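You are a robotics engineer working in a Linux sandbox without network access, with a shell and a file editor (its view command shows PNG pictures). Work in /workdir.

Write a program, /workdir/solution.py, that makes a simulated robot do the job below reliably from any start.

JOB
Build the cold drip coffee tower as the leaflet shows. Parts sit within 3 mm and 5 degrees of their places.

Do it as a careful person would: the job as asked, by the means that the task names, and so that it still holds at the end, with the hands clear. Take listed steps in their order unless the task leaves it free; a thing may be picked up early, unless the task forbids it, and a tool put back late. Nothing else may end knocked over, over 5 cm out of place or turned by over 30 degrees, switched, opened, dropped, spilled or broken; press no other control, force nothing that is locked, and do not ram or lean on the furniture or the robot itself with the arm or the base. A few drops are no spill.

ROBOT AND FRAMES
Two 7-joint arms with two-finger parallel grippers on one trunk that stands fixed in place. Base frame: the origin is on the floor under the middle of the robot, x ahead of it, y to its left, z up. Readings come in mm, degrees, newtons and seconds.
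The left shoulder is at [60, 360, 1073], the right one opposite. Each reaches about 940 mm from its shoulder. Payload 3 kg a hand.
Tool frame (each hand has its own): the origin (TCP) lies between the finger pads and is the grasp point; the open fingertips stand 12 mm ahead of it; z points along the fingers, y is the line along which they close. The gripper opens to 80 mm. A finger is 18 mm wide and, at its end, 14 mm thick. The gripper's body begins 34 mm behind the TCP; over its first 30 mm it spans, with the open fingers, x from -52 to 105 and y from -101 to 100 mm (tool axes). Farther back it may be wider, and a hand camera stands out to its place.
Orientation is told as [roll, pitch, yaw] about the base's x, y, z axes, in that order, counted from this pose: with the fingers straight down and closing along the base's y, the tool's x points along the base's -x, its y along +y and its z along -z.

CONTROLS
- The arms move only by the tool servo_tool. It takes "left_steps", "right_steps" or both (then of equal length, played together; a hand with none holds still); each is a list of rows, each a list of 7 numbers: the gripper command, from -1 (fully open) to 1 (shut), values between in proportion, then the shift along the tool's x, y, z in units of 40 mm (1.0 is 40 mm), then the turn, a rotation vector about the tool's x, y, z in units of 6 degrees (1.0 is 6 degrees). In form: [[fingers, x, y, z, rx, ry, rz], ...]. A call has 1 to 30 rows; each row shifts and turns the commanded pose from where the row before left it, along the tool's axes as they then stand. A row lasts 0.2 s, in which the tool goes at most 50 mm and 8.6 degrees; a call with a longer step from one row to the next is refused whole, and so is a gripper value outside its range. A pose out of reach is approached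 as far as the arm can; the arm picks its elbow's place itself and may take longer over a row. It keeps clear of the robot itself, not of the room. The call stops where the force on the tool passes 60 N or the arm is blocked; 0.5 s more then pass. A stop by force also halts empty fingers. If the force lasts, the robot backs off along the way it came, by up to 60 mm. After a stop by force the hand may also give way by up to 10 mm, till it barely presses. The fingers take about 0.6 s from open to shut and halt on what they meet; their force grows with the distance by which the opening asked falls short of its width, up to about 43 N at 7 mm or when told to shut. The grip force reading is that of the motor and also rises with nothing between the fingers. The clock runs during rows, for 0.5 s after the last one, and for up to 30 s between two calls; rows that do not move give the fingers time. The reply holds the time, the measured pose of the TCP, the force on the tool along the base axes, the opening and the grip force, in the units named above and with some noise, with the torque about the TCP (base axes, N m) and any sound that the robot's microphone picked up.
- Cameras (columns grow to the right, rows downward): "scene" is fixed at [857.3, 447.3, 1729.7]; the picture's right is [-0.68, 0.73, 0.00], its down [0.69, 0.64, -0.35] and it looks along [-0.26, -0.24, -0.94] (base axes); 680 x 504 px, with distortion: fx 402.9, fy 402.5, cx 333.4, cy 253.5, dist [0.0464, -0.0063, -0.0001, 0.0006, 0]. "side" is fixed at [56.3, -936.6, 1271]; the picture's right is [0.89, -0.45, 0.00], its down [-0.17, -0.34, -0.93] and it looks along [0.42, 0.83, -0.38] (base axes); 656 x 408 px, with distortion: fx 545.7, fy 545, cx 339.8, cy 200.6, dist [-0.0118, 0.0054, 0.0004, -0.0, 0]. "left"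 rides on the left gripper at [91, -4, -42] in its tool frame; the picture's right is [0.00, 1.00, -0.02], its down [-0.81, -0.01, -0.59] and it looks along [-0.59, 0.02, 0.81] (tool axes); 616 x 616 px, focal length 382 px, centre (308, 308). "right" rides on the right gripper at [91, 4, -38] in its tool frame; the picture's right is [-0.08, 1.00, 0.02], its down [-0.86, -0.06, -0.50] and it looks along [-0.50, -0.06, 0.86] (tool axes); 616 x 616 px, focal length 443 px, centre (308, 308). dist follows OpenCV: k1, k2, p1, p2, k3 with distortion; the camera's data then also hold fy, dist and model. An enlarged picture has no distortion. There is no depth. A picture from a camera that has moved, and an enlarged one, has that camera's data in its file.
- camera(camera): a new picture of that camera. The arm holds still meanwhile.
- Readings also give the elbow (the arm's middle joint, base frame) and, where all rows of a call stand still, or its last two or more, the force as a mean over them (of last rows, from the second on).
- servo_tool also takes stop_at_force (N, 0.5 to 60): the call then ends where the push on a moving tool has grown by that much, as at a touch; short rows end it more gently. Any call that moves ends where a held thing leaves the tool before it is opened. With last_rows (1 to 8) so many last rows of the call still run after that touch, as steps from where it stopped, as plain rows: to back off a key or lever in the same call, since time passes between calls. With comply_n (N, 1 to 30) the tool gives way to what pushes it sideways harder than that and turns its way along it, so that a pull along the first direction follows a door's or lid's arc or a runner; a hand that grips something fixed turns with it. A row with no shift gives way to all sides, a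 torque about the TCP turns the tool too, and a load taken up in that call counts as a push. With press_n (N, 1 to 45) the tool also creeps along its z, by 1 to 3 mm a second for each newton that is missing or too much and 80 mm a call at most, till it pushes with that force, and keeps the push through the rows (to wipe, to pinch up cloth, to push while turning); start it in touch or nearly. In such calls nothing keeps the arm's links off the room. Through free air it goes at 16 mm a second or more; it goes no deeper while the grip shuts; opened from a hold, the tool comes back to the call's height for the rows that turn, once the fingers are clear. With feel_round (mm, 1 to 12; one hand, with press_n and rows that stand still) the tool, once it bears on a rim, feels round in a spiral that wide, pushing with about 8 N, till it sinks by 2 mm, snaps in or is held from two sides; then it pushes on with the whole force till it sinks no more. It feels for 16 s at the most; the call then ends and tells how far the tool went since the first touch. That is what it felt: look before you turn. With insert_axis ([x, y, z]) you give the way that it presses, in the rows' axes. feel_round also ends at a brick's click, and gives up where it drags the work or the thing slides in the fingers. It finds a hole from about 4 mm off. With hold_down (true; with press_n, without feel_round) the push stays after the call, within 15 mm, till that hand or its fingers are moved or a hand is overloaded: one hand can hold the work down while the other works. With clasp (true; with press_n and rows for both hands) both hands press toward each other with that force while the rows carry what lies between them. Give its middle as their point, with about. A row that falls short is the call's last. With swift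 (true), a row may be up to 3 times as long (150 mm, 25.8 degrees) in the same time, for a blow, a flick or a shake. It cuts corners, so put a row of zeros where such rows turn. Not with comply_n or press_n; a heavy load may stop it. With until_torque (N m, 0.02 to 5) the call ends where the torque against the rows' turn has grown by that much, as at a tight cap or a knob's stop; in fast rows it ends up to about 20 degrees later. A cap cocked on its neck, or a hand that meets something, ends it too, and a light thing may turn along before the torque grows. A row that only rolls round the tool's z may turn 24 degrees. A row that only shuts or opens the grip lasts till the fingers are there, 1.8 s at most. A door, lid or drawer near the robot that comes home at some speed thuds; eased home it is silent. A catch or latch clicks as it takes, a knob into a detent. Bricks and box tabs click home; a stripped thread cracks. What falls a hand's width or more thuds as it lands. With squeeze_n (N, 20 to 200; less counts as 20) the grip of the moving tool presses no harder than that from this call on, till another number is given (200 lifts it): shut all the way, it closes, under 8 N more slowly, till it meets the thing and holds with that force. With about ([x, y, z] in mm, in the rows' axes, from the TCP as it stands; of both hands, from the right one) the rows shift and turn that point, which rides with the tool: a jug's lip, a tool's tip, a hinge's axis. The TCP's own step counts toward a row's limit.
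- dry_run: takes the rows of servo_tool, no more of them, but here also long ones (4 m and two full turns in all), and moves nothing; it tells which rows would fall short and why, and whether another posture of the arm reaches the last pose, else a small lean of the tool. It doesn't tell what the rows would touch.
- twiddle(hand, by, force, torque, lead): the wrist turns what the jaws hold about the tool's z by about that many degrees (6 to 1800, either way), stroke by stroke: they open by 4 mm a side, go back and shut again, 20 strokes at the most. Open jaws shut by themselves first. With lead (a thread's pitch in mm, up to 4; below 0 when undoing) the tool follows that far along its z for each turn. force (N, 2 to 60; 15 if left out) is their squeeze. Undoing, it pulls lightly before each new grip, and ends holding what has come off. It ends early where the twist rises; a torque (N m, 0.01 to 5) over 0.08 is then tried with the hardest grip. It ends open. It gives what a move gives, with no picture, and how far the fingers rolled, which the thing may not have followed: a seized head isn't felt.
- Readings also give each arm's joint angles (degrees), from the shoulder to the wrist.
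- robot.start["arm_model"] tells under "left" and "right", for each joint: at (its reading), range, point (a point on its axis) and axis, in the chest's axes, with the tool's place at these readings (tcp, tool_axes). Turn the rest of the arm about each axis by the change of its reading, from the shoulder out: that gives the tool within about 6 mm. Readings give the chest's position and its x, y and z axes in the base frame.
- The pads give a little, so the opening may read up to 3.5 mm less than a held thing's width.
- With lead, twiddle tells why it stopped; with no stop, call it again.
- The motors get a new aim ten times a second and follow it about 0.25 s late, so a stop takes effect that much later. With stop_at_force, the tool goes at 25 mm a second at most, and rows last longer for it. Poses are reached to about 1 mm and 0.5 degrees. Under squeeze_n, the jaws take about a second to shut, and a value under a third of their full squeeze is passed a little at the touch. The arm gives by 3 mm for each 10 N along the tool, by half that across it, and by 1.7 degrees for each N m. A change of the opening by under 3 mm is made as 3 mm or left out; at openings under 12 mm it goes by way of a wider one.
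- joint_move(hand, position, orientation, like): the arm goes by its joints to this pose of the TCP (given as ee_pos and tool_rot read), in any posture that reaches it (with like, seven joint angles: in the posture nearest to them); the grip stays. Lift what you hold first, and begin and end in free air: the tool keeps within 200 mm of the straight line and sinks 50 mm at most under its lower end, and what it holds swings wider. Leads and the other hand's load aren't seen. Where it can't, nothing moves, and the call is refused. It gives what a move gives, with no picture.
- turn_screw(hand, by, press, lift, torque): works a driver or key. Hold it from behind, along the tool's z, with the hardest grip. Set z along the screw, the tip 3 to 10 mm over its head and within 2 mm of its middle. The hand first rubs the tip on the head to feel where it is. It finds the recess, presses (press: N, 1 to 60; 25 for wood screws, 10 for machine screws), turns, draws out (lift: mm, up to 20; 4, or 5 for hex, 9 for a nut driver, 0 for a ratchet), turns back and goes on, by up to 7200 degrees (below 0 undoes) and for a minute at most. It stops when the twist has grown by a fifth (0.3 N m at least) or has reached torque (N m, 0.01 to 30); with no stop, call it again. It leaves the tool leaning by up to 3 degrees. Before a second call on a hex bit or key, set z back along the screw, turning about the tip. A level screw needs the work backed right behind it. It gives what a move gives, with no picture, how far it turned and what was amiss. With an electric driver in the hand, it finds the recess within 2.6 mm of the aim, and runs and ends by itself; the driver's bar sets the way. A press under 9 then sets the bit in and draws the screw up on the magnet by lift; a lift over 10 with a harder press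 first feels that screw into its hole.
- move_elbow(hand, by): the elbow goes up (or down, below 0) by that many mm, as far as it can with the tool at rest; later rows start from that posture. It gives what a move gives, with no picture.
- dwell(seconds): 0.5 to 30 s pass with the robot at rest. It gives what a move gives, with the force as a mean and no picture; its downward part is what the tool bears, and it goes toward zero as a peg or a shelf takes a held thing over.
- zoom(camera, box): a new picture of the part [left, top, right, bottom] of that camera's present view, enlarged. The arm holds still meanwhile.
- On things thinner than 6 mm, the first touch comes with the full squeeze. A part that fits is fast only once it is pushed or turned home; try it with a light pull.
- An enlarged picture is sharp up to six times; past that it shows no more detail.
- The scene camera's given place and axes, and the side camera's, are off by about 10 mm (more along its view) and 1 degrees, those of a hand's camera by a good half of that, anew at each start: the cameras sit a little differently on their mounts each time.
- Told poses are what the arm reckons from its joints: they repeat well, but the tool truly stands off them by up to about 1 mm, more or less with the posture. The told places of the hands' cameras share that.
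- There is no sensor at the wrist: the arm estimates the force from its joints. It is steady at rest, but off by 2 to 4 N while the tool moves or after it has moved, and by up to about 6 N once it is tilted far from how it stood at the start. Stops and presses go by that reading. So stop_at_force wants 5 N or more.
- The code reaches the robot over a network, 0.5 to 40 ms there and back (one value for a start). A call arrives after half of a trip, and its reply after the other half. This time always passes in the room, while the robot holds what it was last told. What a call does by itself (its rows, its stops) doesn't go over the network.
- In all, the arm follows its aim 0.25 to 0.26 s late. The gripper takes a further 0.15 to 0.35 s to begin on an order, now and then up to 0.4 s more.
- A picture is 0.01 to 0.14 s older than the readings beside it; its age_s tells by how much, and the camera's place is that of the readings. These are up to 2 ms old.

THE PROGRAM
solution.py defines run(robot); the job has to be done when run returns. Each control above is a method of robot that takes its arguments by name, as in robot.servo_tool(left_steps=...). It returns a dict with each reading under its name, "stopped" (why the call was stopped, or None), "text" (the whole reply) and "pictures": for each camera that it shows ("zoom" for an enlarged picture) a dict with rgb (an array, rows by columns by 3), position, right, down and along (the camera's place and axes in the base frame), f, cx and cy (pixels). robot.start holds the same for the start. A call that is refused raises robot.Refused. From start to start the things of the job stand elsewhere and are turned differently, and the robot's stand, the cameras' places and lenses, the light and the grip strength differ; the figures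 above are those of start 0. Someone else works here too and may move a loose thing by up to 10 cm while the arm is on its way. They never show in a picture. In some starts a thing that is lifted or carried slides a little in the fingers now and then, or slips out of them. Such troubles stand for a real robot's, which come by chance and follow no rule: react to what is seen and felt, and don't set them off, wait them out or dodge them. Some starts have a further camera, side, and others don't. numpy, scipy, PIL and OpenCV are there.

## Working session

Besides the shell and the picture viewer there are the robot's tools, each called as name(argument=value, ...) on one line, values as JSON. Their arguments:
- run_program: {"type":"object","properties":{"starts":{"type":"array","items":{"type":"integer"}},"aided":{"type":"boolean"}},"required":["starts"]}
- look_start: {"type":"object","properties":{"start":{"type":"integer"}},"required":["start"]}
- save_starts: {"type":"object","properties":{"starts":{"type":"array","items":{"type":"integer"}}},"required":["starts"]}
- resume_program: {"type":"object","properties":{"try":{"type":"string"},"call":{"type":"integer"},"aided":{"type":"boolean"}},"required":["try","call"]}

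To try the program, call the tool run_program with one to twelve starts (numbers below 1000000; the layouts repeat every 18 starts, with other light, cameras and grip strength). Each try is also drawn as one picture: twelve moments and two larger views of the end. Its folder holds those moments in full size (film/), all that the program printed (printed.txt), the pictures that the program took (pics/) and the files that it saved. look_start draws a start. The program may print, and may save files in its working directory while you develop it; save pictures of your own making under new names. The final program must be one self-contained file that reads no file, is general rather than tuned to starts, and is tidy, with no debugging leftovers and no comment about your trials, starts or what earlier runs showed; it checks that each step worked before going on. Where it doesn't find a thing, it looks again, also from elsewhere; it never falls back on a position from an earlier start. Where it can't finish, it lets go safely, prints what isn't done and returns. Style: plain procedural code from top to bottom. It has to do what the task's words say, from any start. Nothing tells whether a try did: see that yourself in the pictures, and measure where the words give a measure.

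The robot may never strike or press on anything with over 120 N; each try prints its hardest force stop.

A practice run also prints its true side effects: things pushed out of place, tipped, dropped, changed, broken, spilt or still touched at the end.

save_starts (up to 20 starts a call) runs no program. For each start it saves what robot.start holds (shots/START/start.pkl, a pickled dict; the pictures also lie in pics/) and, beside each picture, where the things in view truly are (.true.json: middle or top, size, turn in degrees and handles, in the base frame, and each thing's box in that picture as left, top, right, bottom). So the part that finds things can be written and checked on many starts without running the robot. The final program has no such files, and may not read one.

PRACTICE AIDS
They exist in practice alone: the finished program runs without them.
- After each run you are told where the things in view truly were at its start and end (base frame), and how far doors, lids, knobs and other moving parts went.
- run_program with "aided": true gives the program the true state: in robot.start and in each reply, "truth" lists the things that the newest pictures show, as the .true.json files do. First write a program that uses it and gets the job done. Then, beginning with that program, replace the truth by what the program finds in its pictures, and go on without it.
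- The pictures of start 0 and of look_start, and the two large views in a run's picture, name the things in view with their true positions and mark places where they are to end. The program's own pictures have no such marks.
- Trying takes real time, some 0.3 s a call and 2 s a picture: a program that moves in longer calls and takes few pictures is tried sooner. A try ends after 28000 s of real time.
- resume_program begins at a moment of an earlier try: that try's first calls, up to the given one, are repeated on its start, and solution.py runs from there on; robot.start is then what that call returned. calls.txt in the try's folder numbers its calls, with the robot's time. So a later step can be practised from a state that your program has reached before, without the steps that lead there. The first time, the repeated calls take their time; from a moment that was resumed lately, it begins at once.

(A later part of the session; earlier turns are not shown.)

```bash
cd /workdir && cat src/8_job.py
```

```text
# ---------------------------------------------------------------------------------------------
# The job
# ---------------------------------------------------------------------------------------------

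# Offsets at which a close fit is tried, and how many setbacks are borne.
PECKS = [(0, 0), (0, 0), (1.5, 1), (-1.5, 1), (0, -2), (-3, -1), (3, -1), (0, 3.5)]
PATIENCE = 12

# The cost above which a part is better moved to another spot first.
AWKWARD = 12

# The parts that have play in their seats.
LOOSE = ["grounds glass", "shower screen", "water tank"]


def grip(name, move):
    """Close on a part, and tell from the opening whether it is held."""
    set_opening(move.hand, 0)
    if not -4.5 < W.reply[move.hand + "_gripper_width"] - move.grasp.width < (1.2 if name == "carafe" else 3.5):
        set_opening(move.hand, open_for([move.grasp])[0])
        return False
    W.held[move.hand] = SimpleNamespace(**vars(move.grasp), name=name, hand=move.hand)
    return True


def let_go(hand, lift, back):
    """Open just enough to free the part, least of all between the uprights or in a narrow glass, and draw back."""
    name, tool = W.held.pop(hand).name, tool_now(hand)
    spare = {"carafe": np.interp(W.wide, (0.95, 1.1), (3.3, 4.5)),
             "shower screen": np.interp(W.wide, (0.85, 0.95), (3.8, 7))}.get(name, 6)
    set_opening(hand, W.reply[hand + "_gripper_width"] + spare)
    glide(hand, raised(tool, lift, back), 6)


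def pick(name, move):
    """Take a part, looking at it twice on the way in, and lift it unless it is on the tower."""
    hand, item, in_tower = move.hand, W.items[name], on_tower(name)
    leaning = abs(lean(item.pose) - np.array(RESTS[item.kind])).min() > 0.5
    spread = [2, 2, 0.6, leaning, leaning, 2 * (20 < lean(item.pose) < 160 or not item.solids[0].round)]
    set_opening(hand, open_for([move.grasp], spare_in_seat(name) + 3.5 if in_tower else 8)[0])
    travel(hand, move.angles)
    command("dwell", seconds=0.5)
    start = tool_now(hand)
    for station, step in (((3, 25) if in_tower else NEAR, 5), ((0, 0), 2)):
        seen = any(refit([look(camera, ball(item)[0], ball(item)[1] + 30)], name, spread, beyond=doubt)
                   for camera, doubt in ((hand, 0), (other(hand), 5), ("scene", 8)))
        target = raised(W.items[name].pose @ move.turn @ move.grasp.pose, *station)
        if not seen or misfit(name, item.pose)[0] > 10 or glide(hand, target, step, force=6):
            glide(hand, start, 6)
            raise Setback(f"the {name} is not where it was")
    if not grip(name, move):
        glide(hand, start, 6)
        raise Setback(f"the fingers missed the {name}")
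    if not in_tower:
        glide(hand, raised(tool_now(hand), 50), 4)


def hand_over(name, move):
    taker, giver = move.hand, other(move.hand)
    travel(giver, move.offer)
    command("dwell", seconds=0.5)
    sight_held(giver)
    set_opening(taker, open_for([move.grasp], 12)[0])
    travel(taker, move.angles)
    command("dwell", seconds=0.5)
    refit([look(taker)], name, [2, 2, 2, 0.5, 0.5, 0.5], tool_now(taker))
    target = W.items[name].pose @ move.turn @ move.grasp.pose
    glide(taker, raised(target, 0, 35), 5, force=7)
    if glide(taker, target, 3, force=7) or not grip(name, move):
        glide(taker, raised(target, 0, 60))
        raise Setback(f"the other hand missed the {name}")
    let_go(giver, 0, 60)
    travel(giver, W.post[giver])


def sight_held(hand):
    """Measure how a part sits in the fingers. Where it has slid far, the way ahead has to be planned anew."""
    name = W.held[hand].name
    before = W.items[name]
    views = [look(camera, ball(before)[0], ball(before)[1] + 40) for camera in (hand, other(hand), "scene")]
    refit(views, name, PLAY, tool_now(hand))
    if max(misfit(name, before.pose)) > 6:
        raise Setback(f"the {name} has slid in the fingers")


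def line_up(name, move, offset):
    """Bring a held part to an offset from its seat, looking and correcting until it is there."""
    for _ in range(4):
        sight_joint(name, move.hand)
        goal = seat_of(name) @ shift(*offset) @ move.turn
        if max(misfit(name, tool_now(move.hand) @ inverse(move.grasp.pose))) > 7:
            raise Setback(f"the {name} has slid in the fingers")
        if max(misfit(name, goal)) < 3:
            return settle(move.hand, goal @ W.held[move.hand].pose)
        glide(move.hand, goal @ W.held[move.hand].pose, 5, force=8)
    raise Setback(f"the {name} does not come over its seat")


def is_past(name, gate):
    return over_seat(name) < max(gate - 7, 0.62 * gate)


def enter(name, move, gate):
    """Ease a held part into a close fit. Where it lands on the rim, feel for the way in, or else begin anew."""
    hand, rim, shallow = move.hand, gate, gate < 10
    for x, y in PECKS:
        line_up(name, move, (x, y, max(rim, gate) + 3.5))
        down = over_seat(name) + 8.5 - (0 if shallow else gate)
        if not glide(hand, raised(tool_now(hand), -down), 0.5, force=7) or is_past(name, gate):
            return
        rim = over_seat(name)
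        feel_down(hand)
        if is_past(name, gate) or (shallow and over_seat(name) < rim - 2.5):
            return correct(W.built, shift(*(W.items[name].pose - seat_of(name))[:2, 3]))
        glide(hand, raised(tool_now(hand), max(rim, gate) + 4 - over_seat(name)), 3)
    raise Setback(f"the {name} does not go into its seat")


def centre_over_seat(name, move, height):
    """Bring a held part onto its seat's axis, so high over the seat."""
    settle(move.hand, shift(z=height) @ seat_of(name) @ move.turn @ W.held[move.hand].pose)


def insert(name, move):
    """Lower a held part through its close fits until the seat bears it, and see that it is there."""
    hand = move.hand
    for gate in W.tall * np.array(STEPS[W.items[name].kind].gates):
        if not is_past(name, gate):
            enter(name, move, gate)
    for leeway in (1.3, 1.8, np.inf):
        if over_seat(name) < 4 or not glide(hand, raised(tool_now(hand), 3 - over_seat(name)), 3, force=7):
            if name in LOOSE:
                centre_over_seat(name, move, 2.8)
            if over_seat(name) > 1.5:
                glide(hand, raised(tool_now(hand), -6 - over_seat(name)), 0.5, force=5)
        sight_joint(name, hand)
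        note("before release", name, move)
        centred = name not in LOOSE or length((W.items[name].pose - seat_of(name))[:2, 3]) < leeway
        if centred and over_seat(name) < np.clip(0.5 * gate, 3.3, 9):
            return
        centre_over_seat(name, move, over_seat(name) + 1.5)
    raise Setback(f"the {name} sticks above its seat")


def is_seated(name, turned=np.eye(4)):
    """Whether a part is in its seat. It cannot truly be lower than that, whatever the cameras say."""
    distance, angle = misfit(name, shift(z=np.clip(over_seat(name), -3, 0)) @ seat_of(name) @ turned)
    return distance < 3.3 and angle < 4


def place(name, move):
    hand = move.hand
    if not on_tower(name):
        travel(hand, move.angles)
    command("dwell", seconds=0.5)
    try:
        insert(name, move)
    except Setback:
        if hand in W.held:
            glide(hand, raised(tool_now(hand), max(hover_height(W.items[name].kind) - over_seat(name), 0)), 4, force=12)
        glide(hand, raised(tool_now(hand), 25, 80), 5, force=12)
        raise
    let_go(hand, *AWAY)
    sight_joint(name, hand)
    note("after release", name, move)
    if not is_seated(name, move.turn):
        raise Setback(f"the {name} sits askew")


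def lay_down(name, move, spot):
    hand = move.hand
    travel(hand, move.angles)
    command("dwell", seconds=0.5)
    sight_held(hand)
    target = spot @ move.turn @ W.held[hand].pose
    if glide(hand, raised(target, 30), 5, force=7) or glide(hand, raised(target, 6), 3, force=7):
        glide(hand, raised(tool_now(hand), 50))
        raise Setback(f"there is no room to put the {name} down")
    glide(hand, raised(target, -6), 0.5, force=5)
    let_go(hand, 25, 50)
    W.items[name] = moved(W.items[name], spot)


def fetch(name, way):
    """Get a part into the hand and the grasp in which it is to be placed."""
    W.at_hand = name
    if not way:
        raise Setback(f"no free way was found for the {name}")
    travel(other(way[0].hand), W.post[other(way[0].hand)])
    W.tried.append(way[0])
    if not W.held:
        pick(name, way[0])
    for move in way[1:-1]:
        W.tried.append(move)
        hand_over(name, move)


def relay(name, cost):
    """Move a part that is awkward to install from where it is to a better spot. Tells whether it did."""
    spot, way = plan_relay(name, cost) if cost > AWKWARD else (None, ())
    if way:
        fetch(name, way)
        lay_down(name, way[-1], spot)
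        W.tried = []
    return bool(way)


def put_aside():
    """Put whatever is held down on a free spot."""
    for name in {hold.name for hold in W.held.values()}:
        if not relay(name, np.inf):
            raise Setback(f"no spot was found for the {name}")


def install(name):
    if any(hold.name != name for hold in W.held.values()):
        put_aside()
    if W.held or not is_seated(name):
        way, cost = plan(name)
        if relay(name, cost):
            way, cost = plan(name)
        fetch(name, way)
        place(name, way[-1])
    W.items[name] = moved(W.items[name], seat_of(name))
    W.built.append(name)
    W.tried = []


def make_way(name):
    """Move a part early if it will be awkward to take once the tower has grown."""
    put_aside()
    relay(name, np.mean([cost_in_turn(name, shift(x, y) @ W.items[name].pose) for x, y in ((3, 0), (-2, 3), (-2, -3))]))


def take_stock():
    """See where the tower is and that its parts are in place, and find again a part that got away."""
    missed = sight_tower()
    if "base" in missed:
        search("base")
        missed = sight_tower()
    if not W.held and W.at_hand not in W.built:
        missed.append(W.at_hand)
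    for name in sorted(set(missed) - {"base"}, key=ORDER.index):
        search(name)
        if name in W.built and not is_seated(name):
            W.built.remove(name)


def still_to_do():
    return [name for name in ORDER if name not in W.built]


def build(doubtful):
    """Install the parts in the leaflet's order, taking stock after each setback and at the end."""
    waiting = ORDER[2:]
    for attempt in range(PATIENCE):
        try:
            while doubtful:
                search(doubtful.pop(0))
            if not W.sides:
                order_uprights()
            if attempt:
                take_stock()
            if not still_to_do():
                return
            while waiting:
                make_way(waiting[0])
                del waiting[0]
            for name in still_to_do():
                install(name)
        except (Setback, W.robot.Refused) as setback:
            print("Setback:", setback)


def withdraw():
    """Put down whatever is still held, and take the hands clear."""
    try:
        put_aside()
    except Setback:
        for hand in list(W.held):
            glide(hand, raised(tool_now(hand), W.table - tool_now(hand)[2, 3]), 3, force=6)
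            let_go(hand, 25, 50)
    stand_back()


def begin(robot):
    vars(W).clear()
    W.robot, W.reply, W.random, W.lens = robot, robot.start, np.random.default_rng(0), robot.start["pictures"]
    W.arms, W.told_mount, W.post, W.post_aim = {}, {}, {}, {}
    W.items, W.sides, W.held, W.tried, W.built, W.at_hand = {}, {}, {}, [], ["base"], "base"
    W.grip, W.trim = {hand: -1.0 for hand in HANDS}, {hand: np.zeros(13) for hand in HANDS}
    W.scene, W.table = camera_pose(W.lens["scene"]), 0.0
    for hand in HANDS:
        learn_arm(hand, robot.start)
        W.told_mount[hand] = inverse(tool_now(hand)) @ camera_pose(W.lens[hand])


def run(robot):
    begin(robot)
    try:
        build(survey())
        withdraw()
    except (Setback, robot.Refused) as setback:
        print("Setback:", setback)
    print("Not done: " + ", ".join(still_to_do()) if still_to_do() else "The tower is built.")
```

```bash
cd /workdir && cp -r src /tmp/src_i && sed -i '/^ *note("/d' src/8_job.py && ./build.sh final && awk 'length > 120 {print FILENAME": "FNR": "length}' solution.py; python3 -m pyflakes solution.py 2>&1 | head; cat > unused.py <<'E'
import ast,re,collections
s=open('solution.py').read();t=ast.parse(s)
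names=[]
for n in t.body:
    if isinstance(n,(ast.FunctionDef,ast.ClassDef)): names.append(n.name)
    elif isinstance(n,ast.Assign):
        for x in n.targets:
            for y in ast.walk(x):
                if isinstance(y,ast.Name): names.append(y.id)
    elif isinstance(n,(ast.Import,ast.ImportFrom)):
        names+= [a.asname or a.name for a in n.names]
loads=collections.Counter(y.id for y in ast.walk(t) if isinstance(y,ast.Name) and isinstance(y.ctx,ast.Load))
print('unused',[n for n in names if not loads[n]])
print('dups',[n for n,c in collections.Counter(names).items() if c>1])
import builtins
for f in t.body:
    if isinstance(f,ast.FunctionDef):
        st={y.id for y in ast.walk(f) if isinstance(y,ast.Name) and isinstance(y.ctx,ast.Store)}|{a.arg for y in ast.walk(f) if isinstance(y,ast.arguments) for a in y.args+y.kwonlyargs+[x for x in (y.vararg,y.kwarg) if x]}|{y.name for y in ast.walk(f) if isinstance(y,(ast.FunctionDef,ast.ExceptHandler)) and y is not f and y.name}
        ld={y.id for y in ast.walk(f) if isinstance(y,ast.Name) and isinstance(y.ctx,ast.Load)}
        u=st-ld-{'_'}
        if u: print(f.name,'unused local',u)
        m=ld-st-set(names)-set(dir(builtins))
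        if m: print(f.name,'undefined',m)
E
python3 unused.py; grep -n "truth\|pickle\|open(\|print(" solution.py
```

```text
2053 solution.py
solution.py: 96: 124
solution.py: 167: 122
solution.py: 523: 121
solution.py: 567: 121
solution.py: 628: 128
solution.py: 773: 130
solution.py: 880: 123
solution.py: 1097: 125
solution.py: 1162: 123
solution.py: 1216: 124
solution.py: 1278: 121
solution.py: 1319: 129
solution.py: 1346: 122
solution.py: 1357: 122
solution.py: 1429: 122
solution.py: 1710: 125
solution.py: 1725: 123
python3.13: No module named pyflakes
unused ['run']
dups []
look_at unused local {'places'}
2018:            print("Setback:", setback)
2050:        print("Setback:", setback)
2051:    print("Not done: " + ", ".join(still_to_do()) if still_to_do() else "The tower is built.")
```

```bash
cd /workdir && cat src/1_shapes.py src/2_vision.py
```

```text
"""Build the cold drip coffee tower.

The hand cameras survey the table and calibrate themselves, and a model of each part is fitted to
the edges in their pictures. Each part is then taken with a grasp that is free and within reach both
on the table and at the tower, measured in the fingers against its seat, lowered with a force guard
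and checked in its place. Lengths are in mm, angles in degrees, and poses are 4 x 4 matrices.
"""
import itertools
import warnings
from types import SimpleNamespace

import cv2
import numpy as np
from scipy import ndimage
from scipy.optimize import least_squares
from scipy.sparse.csgraph import dijkstra
from scipy.spatial import ConvexHull, cKDTree
from scipy.spatial.transform import Rotation

# ---------------------------------------------------------------------------------------------
# Poses
# ---------------------------------------------------------------------------------------------

UP = np.array([0.0, 0.0, 1.0])


def frame(rotation, position):
    pose = np.eye(4)
    pose[:3, :3], pose[:3, 3] = rotation, position
    return pose


def shift(x=0.0, y=0.0, z=0.0):
    return frame(np.eye(3), (x, y, z))


def turn(x=0.0, y=0.0, z=0.0):
    """The pose of a rotation vector."""
    return frame(Rotation.from_rotvec([x, y, z], degrees=True).as_matrix(), 0.0)


def inverse(pose):
    return np.linalg.inv(pose)


def apply(pose, points):
    """Points (n x 3) taken through a pose, or through a stack of poses."""
    return np.asarray(points, float) @ np.swapaxes(pose[..., :3, :3], -1, -2) + pose[..., None, :3, 3]


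def length(vectors):
    vectors = np.asarray(vectors)
    return np.sqrt(np.einsum("...i,...i", vectors, vectors))


def unit(vectors):
    return vectors / (length(vectors)[..., None] + 1e-12)


def turn_between(a, b):
    """The rotation vector from pose a to pose b, in the axes of a."""
    return Rotation.from_matrix(a[:3, :3].T @ b[:3, :3]).as_rotvec(degrees=True)


def lean(pose):
    """The angle between a pose's z axis and the vertical."""
    return np.degrees(np.arccos(np.clip(pose[..., 2, 2], -1, 1)))


# ---------------------------------------------------------------------------------------------
# The kit. Each shape stands as in the tower, with its origin in the middle of its underside.
# Widths and heights are proportions: their two scales are measured in the survey.
# ---------------------------------------------------------------------------------------------

def box(half_x, half_y, low, high, stuff=None, holes=(), x=0.0, bevel=0.0):
    return SimpleNamespace(round=False, a=half_x, b=half_y, low=low, high=high, stuff=stuff, holes=holes, x=x,
                           bevel=bevel)


def drum(radius, low, high, stuff=None, holes=()):
    return SimpleNamespace(**{**vars(box(radius, radius, low, high, stuff, holes)), "round": True})


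SLOT = 58.0


def slots(half_y, low, high):
    return [box(6.5, half_y, low, high, x=side * SLOT) for side in (-1, 1)]


SHAPES = {
    "base": [box(85, 55, 2, 28, "dark", slots(20.5, 6, 28) + [drum(30.5, 23, 28)], bevel=1), box(70, 40, 0, 2)],
    "upright": [box(6, 20, 0, 23, "pale", bevel=1.5), box(6, 30, 20.2, 114.7, "pale", bevel=1),
                box(6, 17, 111, 211, "pale", bevel=2.5), box(6, 10, 206, 231, "pale", bevel=3)],
    "carafe": [drum(29.8, 1, 50, "glass", [drum(27.5, 4, 50)]), drum(30.3, 22, 42, "teal", [drum(29.9, 22, 42)]),
               drum(28.5, 50, 58, "blur"), drum(26, 58, 67, "blur"), drum(24.3, 67, 86.5, "glass", [drum(21.8, 67, 86.5)])],
    "pale shelf": [box(80, 30, 0, 14, "pale", slots(17.5, 0, 14) + [drum(19.5, 0, 14)], bevel=1)],
    "grounds glass": [drum(19, 0.5, 15.5, "teal"), drum(27, 12, 62, "glass", [drum(24.5, 15, 62)]),
                      drum(24.2, 15.5, 42, "coffee")],
    "shower screen": [drum(22.4, 0.3, 2.7, "sieve"), drum(3.5, 2.7, 28, "steel")],
    "dark shelf": [box(80, 30, 0, 14, "dark", slots(10.5, 0, 14) + [drum(22.5, 0, 14)], bevel=1)],
    "water tank": [drum(22, 0.5, 16, "teal", [drum(5.5, 0.5, 16)]), drum(31, 12, 88, "glass", [drum(28.3, 15, 88)])],
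    "drip valve": [drum(2, 0, 9, "brass"), drum(5, 9, 24, "brass"), drum(9, 24, 28, "brass"), drum(3, 28, 108, "steel"),
                   drum(6, 108, 127.3, "brass")],
    "tank lid": [drum(27.5, 0.5, 7, "teal", [drum(6.8, 0.5, 7)]), drum(31, 7, 19, "dark", [drum(6.8, 7, 19)])],
    "valve holder": [box(27.5, 27.5, 0, 28, "pale", [drum(5.5, 4, 28)], bevel=1)],
}

# Colours, as multiples of the colour of the table top.
COLOURS = {"pale": (1.3, 0.98, 0.55), "dark": (0.5, 0.33, 0.27), "teal": (0.12, 0.6, 0.62),
           "coffee": (0.38, 0.26, 0.23), "brass": (1.3, 0.98, 0.25), "glass": (1.1, 1.25, 1.23),
           "steel": (1.1, 1.1, 1.1), "sieve": (0.9, 0.9, 0.9), "pad": (0.3, 0.3, 0.3), "finger": (1.05, 1.05, 1.05)}
CLEARNESS = {"glass": 0.45, "blur": np.nan}

# All that is known of the robot and the room. It is filled anew by each run.
W = SimpleNamespace()


def scaled(solid, wide, tall):
    return SimpleNamespace(round=solid.round, a=solid.a * wide, b=solid.b * wide, x=solid.x * wide,
                           low=solid.low * tall, high=solid.high * tall, stuff=solid.stuff, bevel=solid.bevel * wide,
                           holes=[scaled(hole, wide, tall) for hole in solid.holes])


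def thing(solids, pose, kind=None):
    return SimpleNamespace(solids=solids, pose=pose, kind=kind)


def part(kind, pose):
    return thing([scaled(solid, W.wide, W.tall) for solid in SHAPES[kind]], pose, kind)


def moved(item, pose):
    return thing(item.solids, pose, item.kind)


def ball(item):
    """The middle and radius of a sphere round a thing."""
    low, high = min(s.low for s in item.solids), max(s.high for s in item.solids)
    across = max(s.a if s.round else np.hypot(s.a, s.b) for s in item.solids)
    return item.pose[:3, 3] + item.pose[:3, 2] * (low + high) / 2, np.hypot(across, (high - low) / 2)


def solid_distance(solid, points):
    """Signed distances from points, in the solid's frame, to the solid."""
    x, y = points[..., 0] - solid.x, points[..., 1]
    gaps = [abs(points[..., 2] - (solid.low + solid.high) / 2) - (solid.high - solid.low) / 2]
    gaps += [np.hypot(x, y) - solid.a] if solid.round else [abs(x) - solid.a, abs(y) - solid.b]
    result = np.sqrt(sum(np.maximum(gap, 0) ** 2 for gap in gaps)) + np.minimum(np.max(gaps, axis=0), 0)
    for hole in solid.holes:
        if hole.a > 15 and hole.low == solid.low and not solid.round:
            result = np.maximum(result, hole.a - np.hypot(x, y))
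    return result


def ray_span(solid, eye, rays):
    """Where rays from the eye enter and leave a solid, its holes aside. They miss where enter >= leave."""
    eye, half_z = eye - (solid.x, 0, (solid.low + solid.high) / 2), (solid.high - solid.low) / 2
    slabs, enter, leave = [(UP, half_z)], -np.inf, np.inf
    if solid.round:
        flat = rays[:, 0] ** 2 + rays[:, 1] ** 2
        middle = -(rays[:, :2] @ eye[:2]) / flat
        half = np.sqrt(np.maximum(middle ** 2 - (eye[:2] @ eye[:2] - solid.a ** 2) / flat, 0))
        enter, leave = middle - half, middle + half
    else:
        for axis, half in zip(np.eye(3), (solid.a, solid.b)):
            slabs += [(axis, half)] + [(axis + side * UP, half + half_z - solid.bevel) for side in (-1, 1) if solid.bevel]
    for normal, half in slabs:
        speed = rays @ normal
        middle, spread = -(eye @ normal) / speed, abs(half / speed)
        enter, leave = np.maximum(enter, middle - spread), np.minimum(leave, middle + spread)
    return np.maximum(enter, 0), leave


def sheen(solid, points, rays):
    """How much of the table the faces of a dark box mirror at these points: most when seen at a grazing angle."""
    middle = (solid.low + solid.high) / 2
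    outside = abs(points - middle * UP) - (solid.a, solid.b, solid.high - solid.bevel - middle)
    return np.interp(abs(rays[np.arange(len(rays)), outside.argmax(axis=1)]), (0.18, 0.42), (0.8, 0))


def render(items, eye, rays):
    """The depth of the first opaque hit along each ray and the colour to expect there (nan if unknown)."""
    depth, colour, panes = np.full(len(rays), np.inf), np.ones((len(rays), 3)), []
    for item in items:
        middle, radius = ball(item)
        near = np.flatnonzero(length(middle - eye) ** 2 - (rays @ (middle - eye)) ** 2 < radius ** 2)
        local_eye, local_rays = (eye - item.pose[:3, 3]) @ item.pose[:3, :3], rays[near] @ item.pose[:3, :3] + 1e-9
        for solid in item.solids if len(near) else ():
            enter, leave = ray_span(solid, local_eye, local_rays)
            hit, far_wall, light = enter, leave, np.ones(len(near))
            for hole in solid.holes:
                start, end = ray_span(hole, local_eye, local_rays)
                into = (start < end) & (start < enter + 1e-4)
                hit, far_wall = np.where(into, end, hit), np.where(start < end, end, enter)
                if hole.a < 10 and solid.stuff != "teal":
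                    light[into & (end > enter + 4)] = 0.4
            if solid.stuff in CLEARNESS:
                for wall in (np.where(hit == enter, enter, leave), far_wall):
                    panes.append((near, np.where(wall < leave - 1e-4, wall, np.inf), solid.stuff))
                continue
            in_front, met = enter < depth[near], hit < np.minimum(leave - 1e-4, depth[near])
            depth[near[met]], colour[near[met]] = hit[met], COLOURS.get(solid.stuff, np.nan)
            if solid.stuff == "dark" and not solid.round:
                mirrored = sheen(solid, local_eye + enter[met, None] * local_rays[met], local_rays[met])
                colour[near[met]] += mirrored[:, None] * (1 - colour[near[met]])
            colour[near[in_front]] *= light[in_front, None]
    for near, wall, stuff in panes:
        behind = near[wall < depth[near]]
        colour[behind] = CLEARNESS[stuff] * (colour[behind] - COLOURS["glass"]) + COLOURS["glass"]
    return depth, colour


def outline(solid, eye, spacing):
    """Points and directions along the edges and contours of a solid and its holes, in its frame."""
    points, ways, lines = [], [], []
    if solid.round:
        angles = np.linspace(0, 2 * np.pi, int(2 * np.pi * solid.a / spacing) + 8, endpoint=False)
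        for z in (solid.low, solid.high):
            points.append(np.c_[solid.a * np.cos(angles), solid.a * np.sin(angles), np.full(len(angles), z)])
            ways.append(np.c_[-np.sin(angles), np.cos(angles), 0 * angles])
        spread = np.arccos(min(1.0, solid.a / (np.hypot(eye[0], eye[1]) + 1e-9)))
        angles = np.arctan2(eye[1], eye[0]) + np.array([-spread, spread])
        corners = solid.a * np.c_[np.cos(angles), np.sin(angles)]
    else:
        for inset in sorted({solid.bevel, 0.0}, reverse=True):
            corners = np.array([(-1, -1), (1, -1), (1, 1), (-1, 1)]) * (solid.a - inset, solid.b - inset) + (solid.x, 0)
            levels = solid.low + solid.bevel - inset, solid.high - solid.bevel + inset
            lines += [((*corners[k - 1], z), (*corners[k], z)) for k in range(4) for z in levels]
    lines += [((*corner, solid.low + solid.bevel), (*corner, solid.high - solid.bevel)) for corner in corners]
    for start, end in np.array(lines, float):
        count = int(length(end - start) / spacing) + 1
        points.append(start + ((np.arange(count) + 0.5) / count)[:, None] * (end - start))
        ways.append(np.tile(unit(end - start), (count, 1)))
    for hole in solid.holes:
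        hole_points, hole_ways = outline(hole, eye, spacing)
        points.append(hole_points)
        ways.append(hole_ways)
    return np.vstack(points), np.vstack(ways)


# ---------------------------------------------------------------------------------------------
# Pictures, and fitting shapes to their edges
# ---------------------------------------------------------------------------------------------

# Brightness counts for less than the two colour differences, because shadows change it.
FEATURES = np.array([[0.12, 0.12, 0.12], [1.0, -1.0, 0.0], [0.0, 1.0, -1.0]], np.float32)


def camera_pose(picture):
    axes = np.array([picture["right"], picture["down"], picture["along"]], float).T
    return frame(Rotation.from_matrix(axes).as_matrix(), picture["position"])


def mount(hand):
    """The pose of a hand's camera in its tool frame."""
    return shift(*W.trim[hand][:3]) @ turn(*W.trim[hand][3:6]) @ W.told_mount[hand]


def sag(hand, angles):
    """For rows of joint readings, how the tool stands off its told pose through the joints' small offsets."""
    poses = forward(hand, np.vstack([angles, angles + W.trim[hand][6:]]))[0]
    return inverse(poses[:len(angles)]) @ poses[len(angles):]


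def pose_views(views):
    """Set where the views were truly taken from."""
    for hand in {view.camera for view in views}:
        own = [view for view in views if view.camera == hand]
        for view, pose in zip(own, sag(hand, np.array([view.angles for view in own])) @ mount(hand)):
            view.pose = view.tool @ pose


def make_view(picture, camera):
    """A picture with where it was taken from and the parts of the robot that may hide things in it."""
    view = SimpleNamespace(rgb=np.asarray(picture["rgb"]), camera=camera, f=picture["f"],
                           centre=np.array([picture["cx"], picture["cy"]]) - 0.5)
    if camera in HANDS:
        view.angles, view.tool = angles_now(camera), camera_pose(picture) @ inverse(W.told_mount[camera])
        view.blinds = robot_now(other(camera)) + robot_now(camera)[-9:-2]
        pose_views([view])
        if camera in W.post_aim and is_at(camera, W.post[camera]):
            view.pose = W.post_aim[camera] @ view.pose
    else:
        view.pose, view.blinds = W.scene, robot_now("left") + robot_now("right")
    return view


def project(view, points):
    local = (points - view.pose[:3, 3]) @ view.pose[:3, :3]
    return local[..., :2] / np.maximum(local[..., 2:], 1e-3) * view.f + view.centre


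def rays_through(view, pixels):
    return unit(np.c_[(pixels - view.centre) / view.f, np.ones(len(pixels))] @ view.pose[:3, :3].T)


def in_picture(view, pixels, margin=0):
    return ((pixels >= margin) & (pixels <= np.array(view.rgb.shape[1::-1]) - 1 - margin)).all(axis=-1)


def sample(image, pixels):
    pixels = np.clip(pixels, -1, 4000).astype(np.float32)
    return cv2.remap(image, pixels[..., 0], pixels[..., 1], cv2.INTER_LINEAR, borderMode=cv2.BORDER_REPLICATE)


def features(view):
    """How each pixel differs from the table's colour."""
    if not hasattr(view, "features"):
        view.features = (view.rgb / W.white[view.camera] - 1).astype(np.float32) @ FEATURES.T
    return view.features


def expected_edges(view, items, others):
    """The points on the things where the view should show an edge: place, pixel, normal and colour step.

    Pale wood that stands up from the table may be in deep shade, so it has darker steps as well.
    """
    eye, points, ways, stuffs = view.pose[:3, 3], [], [], []
    for item in items:
        spacing = max(0.8, 4 * length(ball(item)[0] - eye) / view.f)
        for solid in item.solids:
            local, way = outline(solid, (eye - item.pose[:3, 3]) @ item.pose[:3, :3], spacing)
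            points.append(apply(item.pose, local))
            ways.append(way @ item.pose[:3, :3].T)
            stuffs += [str(solid.stuff)] * len(local)
    keep = in_picture(view, project(view, np.vstack(points)), 5)
    points, ways, stuffs = np.vstack(points)[keep], np.vstack(ways)[keep], np.array(stuffs)[keep]
    pixels = project(view, points)
    normals = unit(project(view, points + 0.1 * ways) - pixels)[:, ::-1] * (1, -1)
    beside = np.vstack([pixels + offset * normals for offset in (-2.5, -0.25, 0.25, 2.5)])
    depth, colour = render([*items, *others, *view.blinds], eye, rays_through(view, beside))
    depth, colour = depth.reshape(4, -1), (colour @ FEATURES.T).reshape(4, -1, 3)
    step = colour[2] - colour[1]
    alone = length(colour[1] - colour[0]) + length(colour[3] - colour[2]) < 0.5 * length(step)
    keep = alone & (length(step) > 0.03) & (np.maximum(depth[1], depth[2]) > length(points - eye) - 1)
    shade = np.where((depth[1] < depth[2])[:, None], colour[1], -colour[2])
    shade *= ((stuffs == "pale") & (points[:, 2] > W.table + 22))[:, None]
    return SimpleNamespace(points=points[keep], pixels=pixels[keep], normals=normals[keep],
                           steps=np.array([(step + share * shade)[keep] for share in (0, 0.55, 0.8)]),
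                           shiny=np.isin(stuffs[keep], ("steel", "sieve")))


def edge_strengths(view, edges, reach):
    """For each edge point and each pixel offset along its normal, the share of its colour step seen there."""
    offsets = np.arange(-reach, reach + 1)[None, :, None]
    across = edges.pixels[:, None] + offsets * edges.normals[:, None]
    along = edges.normals[:, None, ::-1] * (1, -1)
    profile = sum(sample(features(view), across + k * along) for k in (-1.5, 0, 1.5)) / 3
    slope = 4.0 * ndimage.gaussian_filter1d(profile, 1.1, axis=1, order=1)
    size = length(edges.steps)[..., None]
    seen = np.einsum("nlc,knc->knl", slope, edges.steps) / size
    strength = (seen * np.abs(seen) / np.maximum(size, 0.12)).max(axis=0) / (length(slope) + 1e-6)
    strength[edges.shiny] = abs(slope[edges.shiny, :, 0]) / 0.09
    return np.maximum(strength, 0) * in_picture(view, across, 1)


def measure_edges(views, items, others, pivot, spread):
    """Edge strengths in all views, with how far each edge moves for each of the fit's unknowns."""
    found = []
    for view in views:
        edges = expected_edges(view, items, others)
        if len(edges.points):
            seen = apply(inverse(view.pose), edges.points)
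            pull = np.c_[edges.normals, -(edges.normals * seen[:, :2]).sum(axis=1) / seen[:, 2]]
            pull = (pull * view.f / seen[:, 2:]) @ view.pose[:3, :3].T
            arms, local = apply(inverse(pivot), edges.points), pull @ pivot[:3, :3]
            stretch = apply(inverse(items[0].pose), edges.points) * (pull @ items[0].pose[:3, :3])
            slopes = np.c_[local, np.radians(np.cross(arms, local)), stretch[:, :2].sum(axis=1), stretch[:, 2]]
            found.append((view, edges, slopes))
    if not found:
        return None
    slopes = np.vstack([entry[2] for entry in found])
    reach = int(np.clip(np.percentile(2.5 * length(slopes * spread) + length(slopes[:, :3]), 90), 6, 140))
    weights = np.concatenate([np.clip(length(edges.steps[0]) / 0.25, 0.3, 1) for _, edges, _ in found])
    return np.vstack([edge_strengths(view, edges, reach) for view, edges, _ in found]), slopes, weights


def search_edges(strength, slopes, weights, spread):
    """The change of the unknowns that lays most edge points on edges, by a narrowing random search."""
    pick = W.random.permutation(len(slopes))[:400]
    score, slopes = (np.minimum(strength[pick], 0.6) * weights[pick, None]).astype(np.float32), slopes[pick]
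    reach, rows = score.shape[1] // 2, np.arange(len(pick))
    best, scatter = np.zeros((1, len(spread))), 1.0
    for _ in range(8):
        blur = 0.15 * scatter * np.median(length(slopes * spread))
        soft = ndimage.gaussian_filter1d(ndimage.maximum_filter1d(score, 1 + 2 * int(blur), axis=1), blur + 0.5, axis=1)
        tries = best[W.random.integers(len(best), size=900)] + scatter * W.random.normal(size=(900, len(spread)))
        tries = np.vstack([best, tries * (spread > 1e-6)])
        columns = np.clip(np.rint((tries * spread) @ slopes.T).astype(int) + reach, 0, 2 * reach)
        merit = soft[rows, columns].mean(axis=1) * (1 - 0.01 * (tries ** 2).sum(axis=1))
        best, scatter = tries[np.argsort(-merit)[:20]], 0.6 * scatter
    return best[0] * spread


def edge_offsets(strength):
    """The offset of the nearest clear edge from each edge point, and whether there is one."""
    reach, rows = strength.shape[1] // 2, np.arange(len(strength))
    inner = strength[:, 1:-1]
    peaks = inner * (inner >= strength[:, :-2]) * (inner > strength[:, 2:])
    column = np.argmax(peaks / (1 + (np.arange(1 - reach, reach) / 3.0) ** 2), axis=1)
    before, top, after = (strength[rows, column + k] for k in range(3))
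    fine = np.clip(0.5 * (after - before) / np.maximum(2 * top - before - after, 1e-6), -1, 1)
    return column + 1 - reach + fine, peaks[rows, column] > 0.22


def motion_of(change, pivot):
    return pivot @ shift(*change[:3]) @ turn(*change[3:6]) @ inverse(pivot)


def fit(views, items, others, spread, pivot=None):
    """Move things together, as one body, onto their edges in the views.

    spread is how far they may be off: shifts and turns in the pivot's axes and, if given, changes of the two
    scales. Returns the fitted things, the change, the share of their edges that was seen, and the normal
    equations that these edges set for the change.
    """
    spread = np.r_[spread, np.zeros(8 - len(spread))] + 1e-9
    pivot = shift(*ball(items[0])[0]) if pivot is None else pivot
    result = SimpleNamespace(items=items, share=0.0, count=0, change=np.zeros(8))
    for searched in (1.0, 0.2, 0.0, 0.0):
        measured = measure_edges(views, result.items, others, pivot, searched * spread)
        if measured is None:
            return SimpleNamespace(items=items, share=0.0, count=0, change=np.zeros(8))
        strength, slopes, weights = measured
        if searched:
            result.change += search_edges(strength, slopes, weights, searched * spread)
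        else:
            offsets, clear = edge_offsets(strength)
            noise = np.hypot(0.5, 0.25 * length(slopes[:, :3]))
            slopes, wanted = slopes / noise[:, None], (offsets + slopes @ result.change) / noise
            for _ in range(6):
                misses = wanted - slopes @ result.change
                trust = 0.2 * weights * clear / (1 + misses ** 2 / 2) ** 2
                result.normal, result.pull = slopes.T @ (trust[:, None] * slopes), slopes.T @ (trust * wanted)
                result.change = np.linalg.solve(result.normal + np.diag(spread ** -2.0), result.pull)
            result.share, result.count = np.average(clear & (abs(misses) < 2.2), weights=weights), len(weights)
        result.items = [thing([scaled(solid, *(1 + result.change[6:])) for solid in item.solids],
                              motion_of(result.change, pivot) @ item.pose, item.kind) for item in items]
    return result


def best_fit(views, items, others, spread, pivot=None):
    """A fit within the usual spread or, where that leaves edges unseen, a clearly better one from farther off."""
    best = fit(views, items, others, spread, pivot)
    for widening in (3, 7):
        if best.share < 0.6:
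            far = fit(views, items, others, np.where(np.array(spread) > 1.5, widening, 1) * spread, pivot)
            far = fit(views, far.items, others, spread, pivot)
            best = far if far.share > best.share + 0.1 and far.count > 0.6 * best.count else best
    return best
```

```bash
cd /workdir && for f in src/[0-9]_*.py; do awk 'length > 120 {print FILENAME": "FNR}' $f; done | while IFS=': ' read f n; do echo "== $f $n"; sed -n "$((n-1)),$((n+1))p" $f; done; grep -n "def look_at" -A22 src/*.py
```

```text
== src/1_shapes.py 96
    "carafe": [drum(29.8, 1, 50, "glass", [drum(27.5, 4, 50)]), drum(30.3, 22, 42, "teal", [drum(29.9, 22, 42)]),
               drum(28.5, 50, 58, "blur"), drum(26, 58, 67, "blur"), drum(24.3, 67, 86.5, "glass", [drum(21.8, 67, 86.5)])],
    "pale shelf": [box(80, 30, 0, 14, "pale", slots(17.5, 0, 14) + [drum(19.5, 0, 14)], bevel=1)],
== src/1_shapes.py 167
        for axis, half in zip(np.eye(3), (solid.a, solid.b)):
            slabs += [(axis, half)] + [(axis + side * UP, half + half_z - solid.bevel) for side in (-1, 1) if solid.bevel]
    for normal, half in slabs:
== src/3_survey.py 70
    tips = [thing([solid], shift(y=side * (half + y))) for side in (-1, 1) for solid, y in pieces]
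    own = [SimpleNamespace(**{**vars(view), "pose": mount(hand), "blinds": []}) for view in views if view.camera == hand]
    result = fit(own, tips, [], [2, 2, 2, 0.2, 0.2, 0.2], np.eye(4))
== src/3_survey.py 114
    rows, columns = np.mgrid[0:view.rgb.shape[0] + 4:4, 0:view.rgb.shape[1] + 4:4]
    depth, _ = render([*view.blinds, *known], view.pose[:3, 3], rays_through(view, np.c_[columns.ravel(), rows.ravel()]))
    view.free = ndimage.minimum_filter(np.isinf(depth).reshape(rows.shape), 3).astype(np.float32)
== src/3_survey.py 175
    """How much each cell of a plan lies among colourless edges that run in more than one direction."""
    slope_x, slope_y = (ndimage.gaussian_filter(layers[..., 0], (0, 0.7, 0.7), order=order) for order in ((0, 1, 0), (0, 0, 1)))
    plain = ndimage.minimum_filter(seen * (length(layers[..., 1:]) < 0.12), (1, 5, 5))
== src/4_arms.py 46
    tools, joints, _ = forward(hand, np.array([angles, angles_now(hand)]))
    return length(joints[0] - joints[1]).max() < 70 and length(tools[0, :, 3] - tools[1, :, 3]) + length(turn_between(*tools)) < 6

== src/4_arms.py 153
    spheres += [(wrist + far * back, 60) for far in (0, 75, 150, 225, 300)]
    spheres += [(wrist + far * back + out * across, size) for far, out, size in ((0, 75, 58), (75, 85, 40), (150, 70, 40))]
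    return np.stack([np.c_[centres, np.full(len(centres), size)] for centres, size in spheres], axis=1)
== src/5_plan.py 57
        height, cost = pad_drop(tilt) + 1.2, (tilt / 50) ** 2
        grasps += [grasp(shift(x * W.wide, 0, height), 60 * W.wide, tilt, cost + abs(x) / 50) for x in (-68, -35, 0, 35, 68)]
        inner = np.sqrt(hole ** 2 - (8.75 / np.cos(np.radians(tilt))) ** 2)
== src/5_plan.py 122
def seat_of(name):
    return W.items["base"].pose @ shift(W.sides.get(name, 0) * SLOT * W.wide, 0, STEPS[W.items[name].kind].height * W.tall)

== src/5_plan.py 176
    back = np.array([(x, min(18.1 - 0.36 * z, 26.3), z, 0) for x in (-10, 10) for z in range(-34, 11)])
    spheres = np.hstack([carried(tools @ [turn(z=yaw) @ shift(y=width / 2) for width in widths], back) for yaw in (0, 180)])
    gap = gaps(spheres, [W.items[name] for name in UPRIGHTS])
== src/5_plan.py 238
            cost += 2 * tightness(gaps(arm_spheres(second, across[None]), body), 15)[0]
        found.append(SimpleNamespace(**{**vars(taken), "cost": cost / 2, "offer": giving[1][k], "angles": taking[1][k]}))
    return min(found, key=lambda option: option.cost)
== src/5_plan.py 279
                passes = pairings(item.kind, hand, pick.grasp, grasps)
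                ways += [(pick, taken, SimpleNamespace(hand=hand, grasp=end.grasp, turn=inverse(back.turn), cost=back.cost), end)
                         for end, backs in zip(ends, backward) for taken, back in zip(passes, backs)]
== src/5_plan.py 306
    spheres = carried(poses, spheres_in([moved(item, np.eye(4))]))
    room = np.minimum(gaps(spheres, surroundings(name)), (on_floor_plan(W.inward, spheres) - spheres[..., 3]).min(axis=1))
    spots = []
== src/5_plan.py 317
    best = None, ()
    for onward, spot in sorted(((cost_in_turn(name, spot), spot) for spot in free_spots(name)), key=lambda pair: pair[0]):
        if onward + 4 < cost:
== src/6_moves.py 54
def swing(hand, angles, halvings=3):
    """Move an arm by its joints to a posture, in shorter stages where the robot refuses. Tells whether it was stopped."""
    tool = tool_at(hand, angles)
== src/7_sight.py 206
        return moved(item, frame(np.c_[np.cross(level, item.pose[:3, 2]), level, item.pose[:3, 2]], item.pose[:3, 3]))
    return moved(item, min(item.pose @ symmetries(item.kind, 1), key=lambda pose: length(turn_between(seat_of(name), pose))))

== src/7_sight.py 221
def first_guesses(name):
    """Where a part may be besides lying on the table: where it was unless that is in mid air, or in its seat or holder."""
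    item = W.items[name]
src/7_sight.py:184:def look_at(spot, earlier):
src/7_sight.py-185-    """A view of a spot by an empty hand, from a side from which the earlier views do not show it."""
src/7_sight.py-186-    hand = max((hand for hand in HANDS if hand not in W.held), key=lambda hand: SIDES[hand] * (spot[1] - 50))
src/7_sight.py-187-    if not W.held:
src/7_sight.py-188-        travel(other(hand), W.post[other(hand)])
src/7_sight.py-189-    eyes = spot + W.random.uniform(260, 340, (300, 1)) * unit(W.random.normal((-0.3, 0, 1), (0.45, 0.55, 0), (300, 3)))
src/7_sight.py-190-    sides, obstacles = unit(eyes - spot), surroundings() + robot_now(other(hand))
src/7_sight.py-191-    stale = sum(np.exp(-4 * length(sides - unit(view.pose[:3, 3] - spot)) ** 2) for view in earlier)
src/7_sight.py-192-    in_front = [item for item in obstacles if length(ball(item)[0] - spot) > 20]
src/7_sight.py-193-    hidden = np.isfinite(render(in_front, spot + 10 * UP, sides)[0])
src/7_sight.py-194-    angles = viewpoint(hand, eyes, spot, lambda places: 4 * stale + 6 * hidden, obstacles)
src/7_sight.py-195-    if angles is not None:
src/7_sight.py-196-        travel(hand, angles)
src/7_sight.py-197-        command("dwell", seconds=0.5)
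src/7_sight.py-198-    return look(hand)
src/7_sight.py-199-
src/7_sight.py-200-
src/7_sight.py-201-def squared(name, item):
src/7_sight.py-202-    """A part in the pose, of those that look alike, that is nearest to its seat's or has a level y axis."""
src/7_sight.py-203-    if item.solids[0].round and 20 < lean(item.pose) < 160:
src/7_sight.py-204-        level = unit(np.cross(UP, item.pose[:3, 2]))
src/7_sight.py-205-        return moved(item, frame(np.c_[np.cross(level, item.pose[:3, 2]), level, item.pose[:3, 2]], item.pose[:3, 3]))
src/7_sight.py-206-    return moved(item, min(item.pose @ symmetries(item.kind, 1), key=lambda pose: length(turn_between(seat_of(name), pose))))
```

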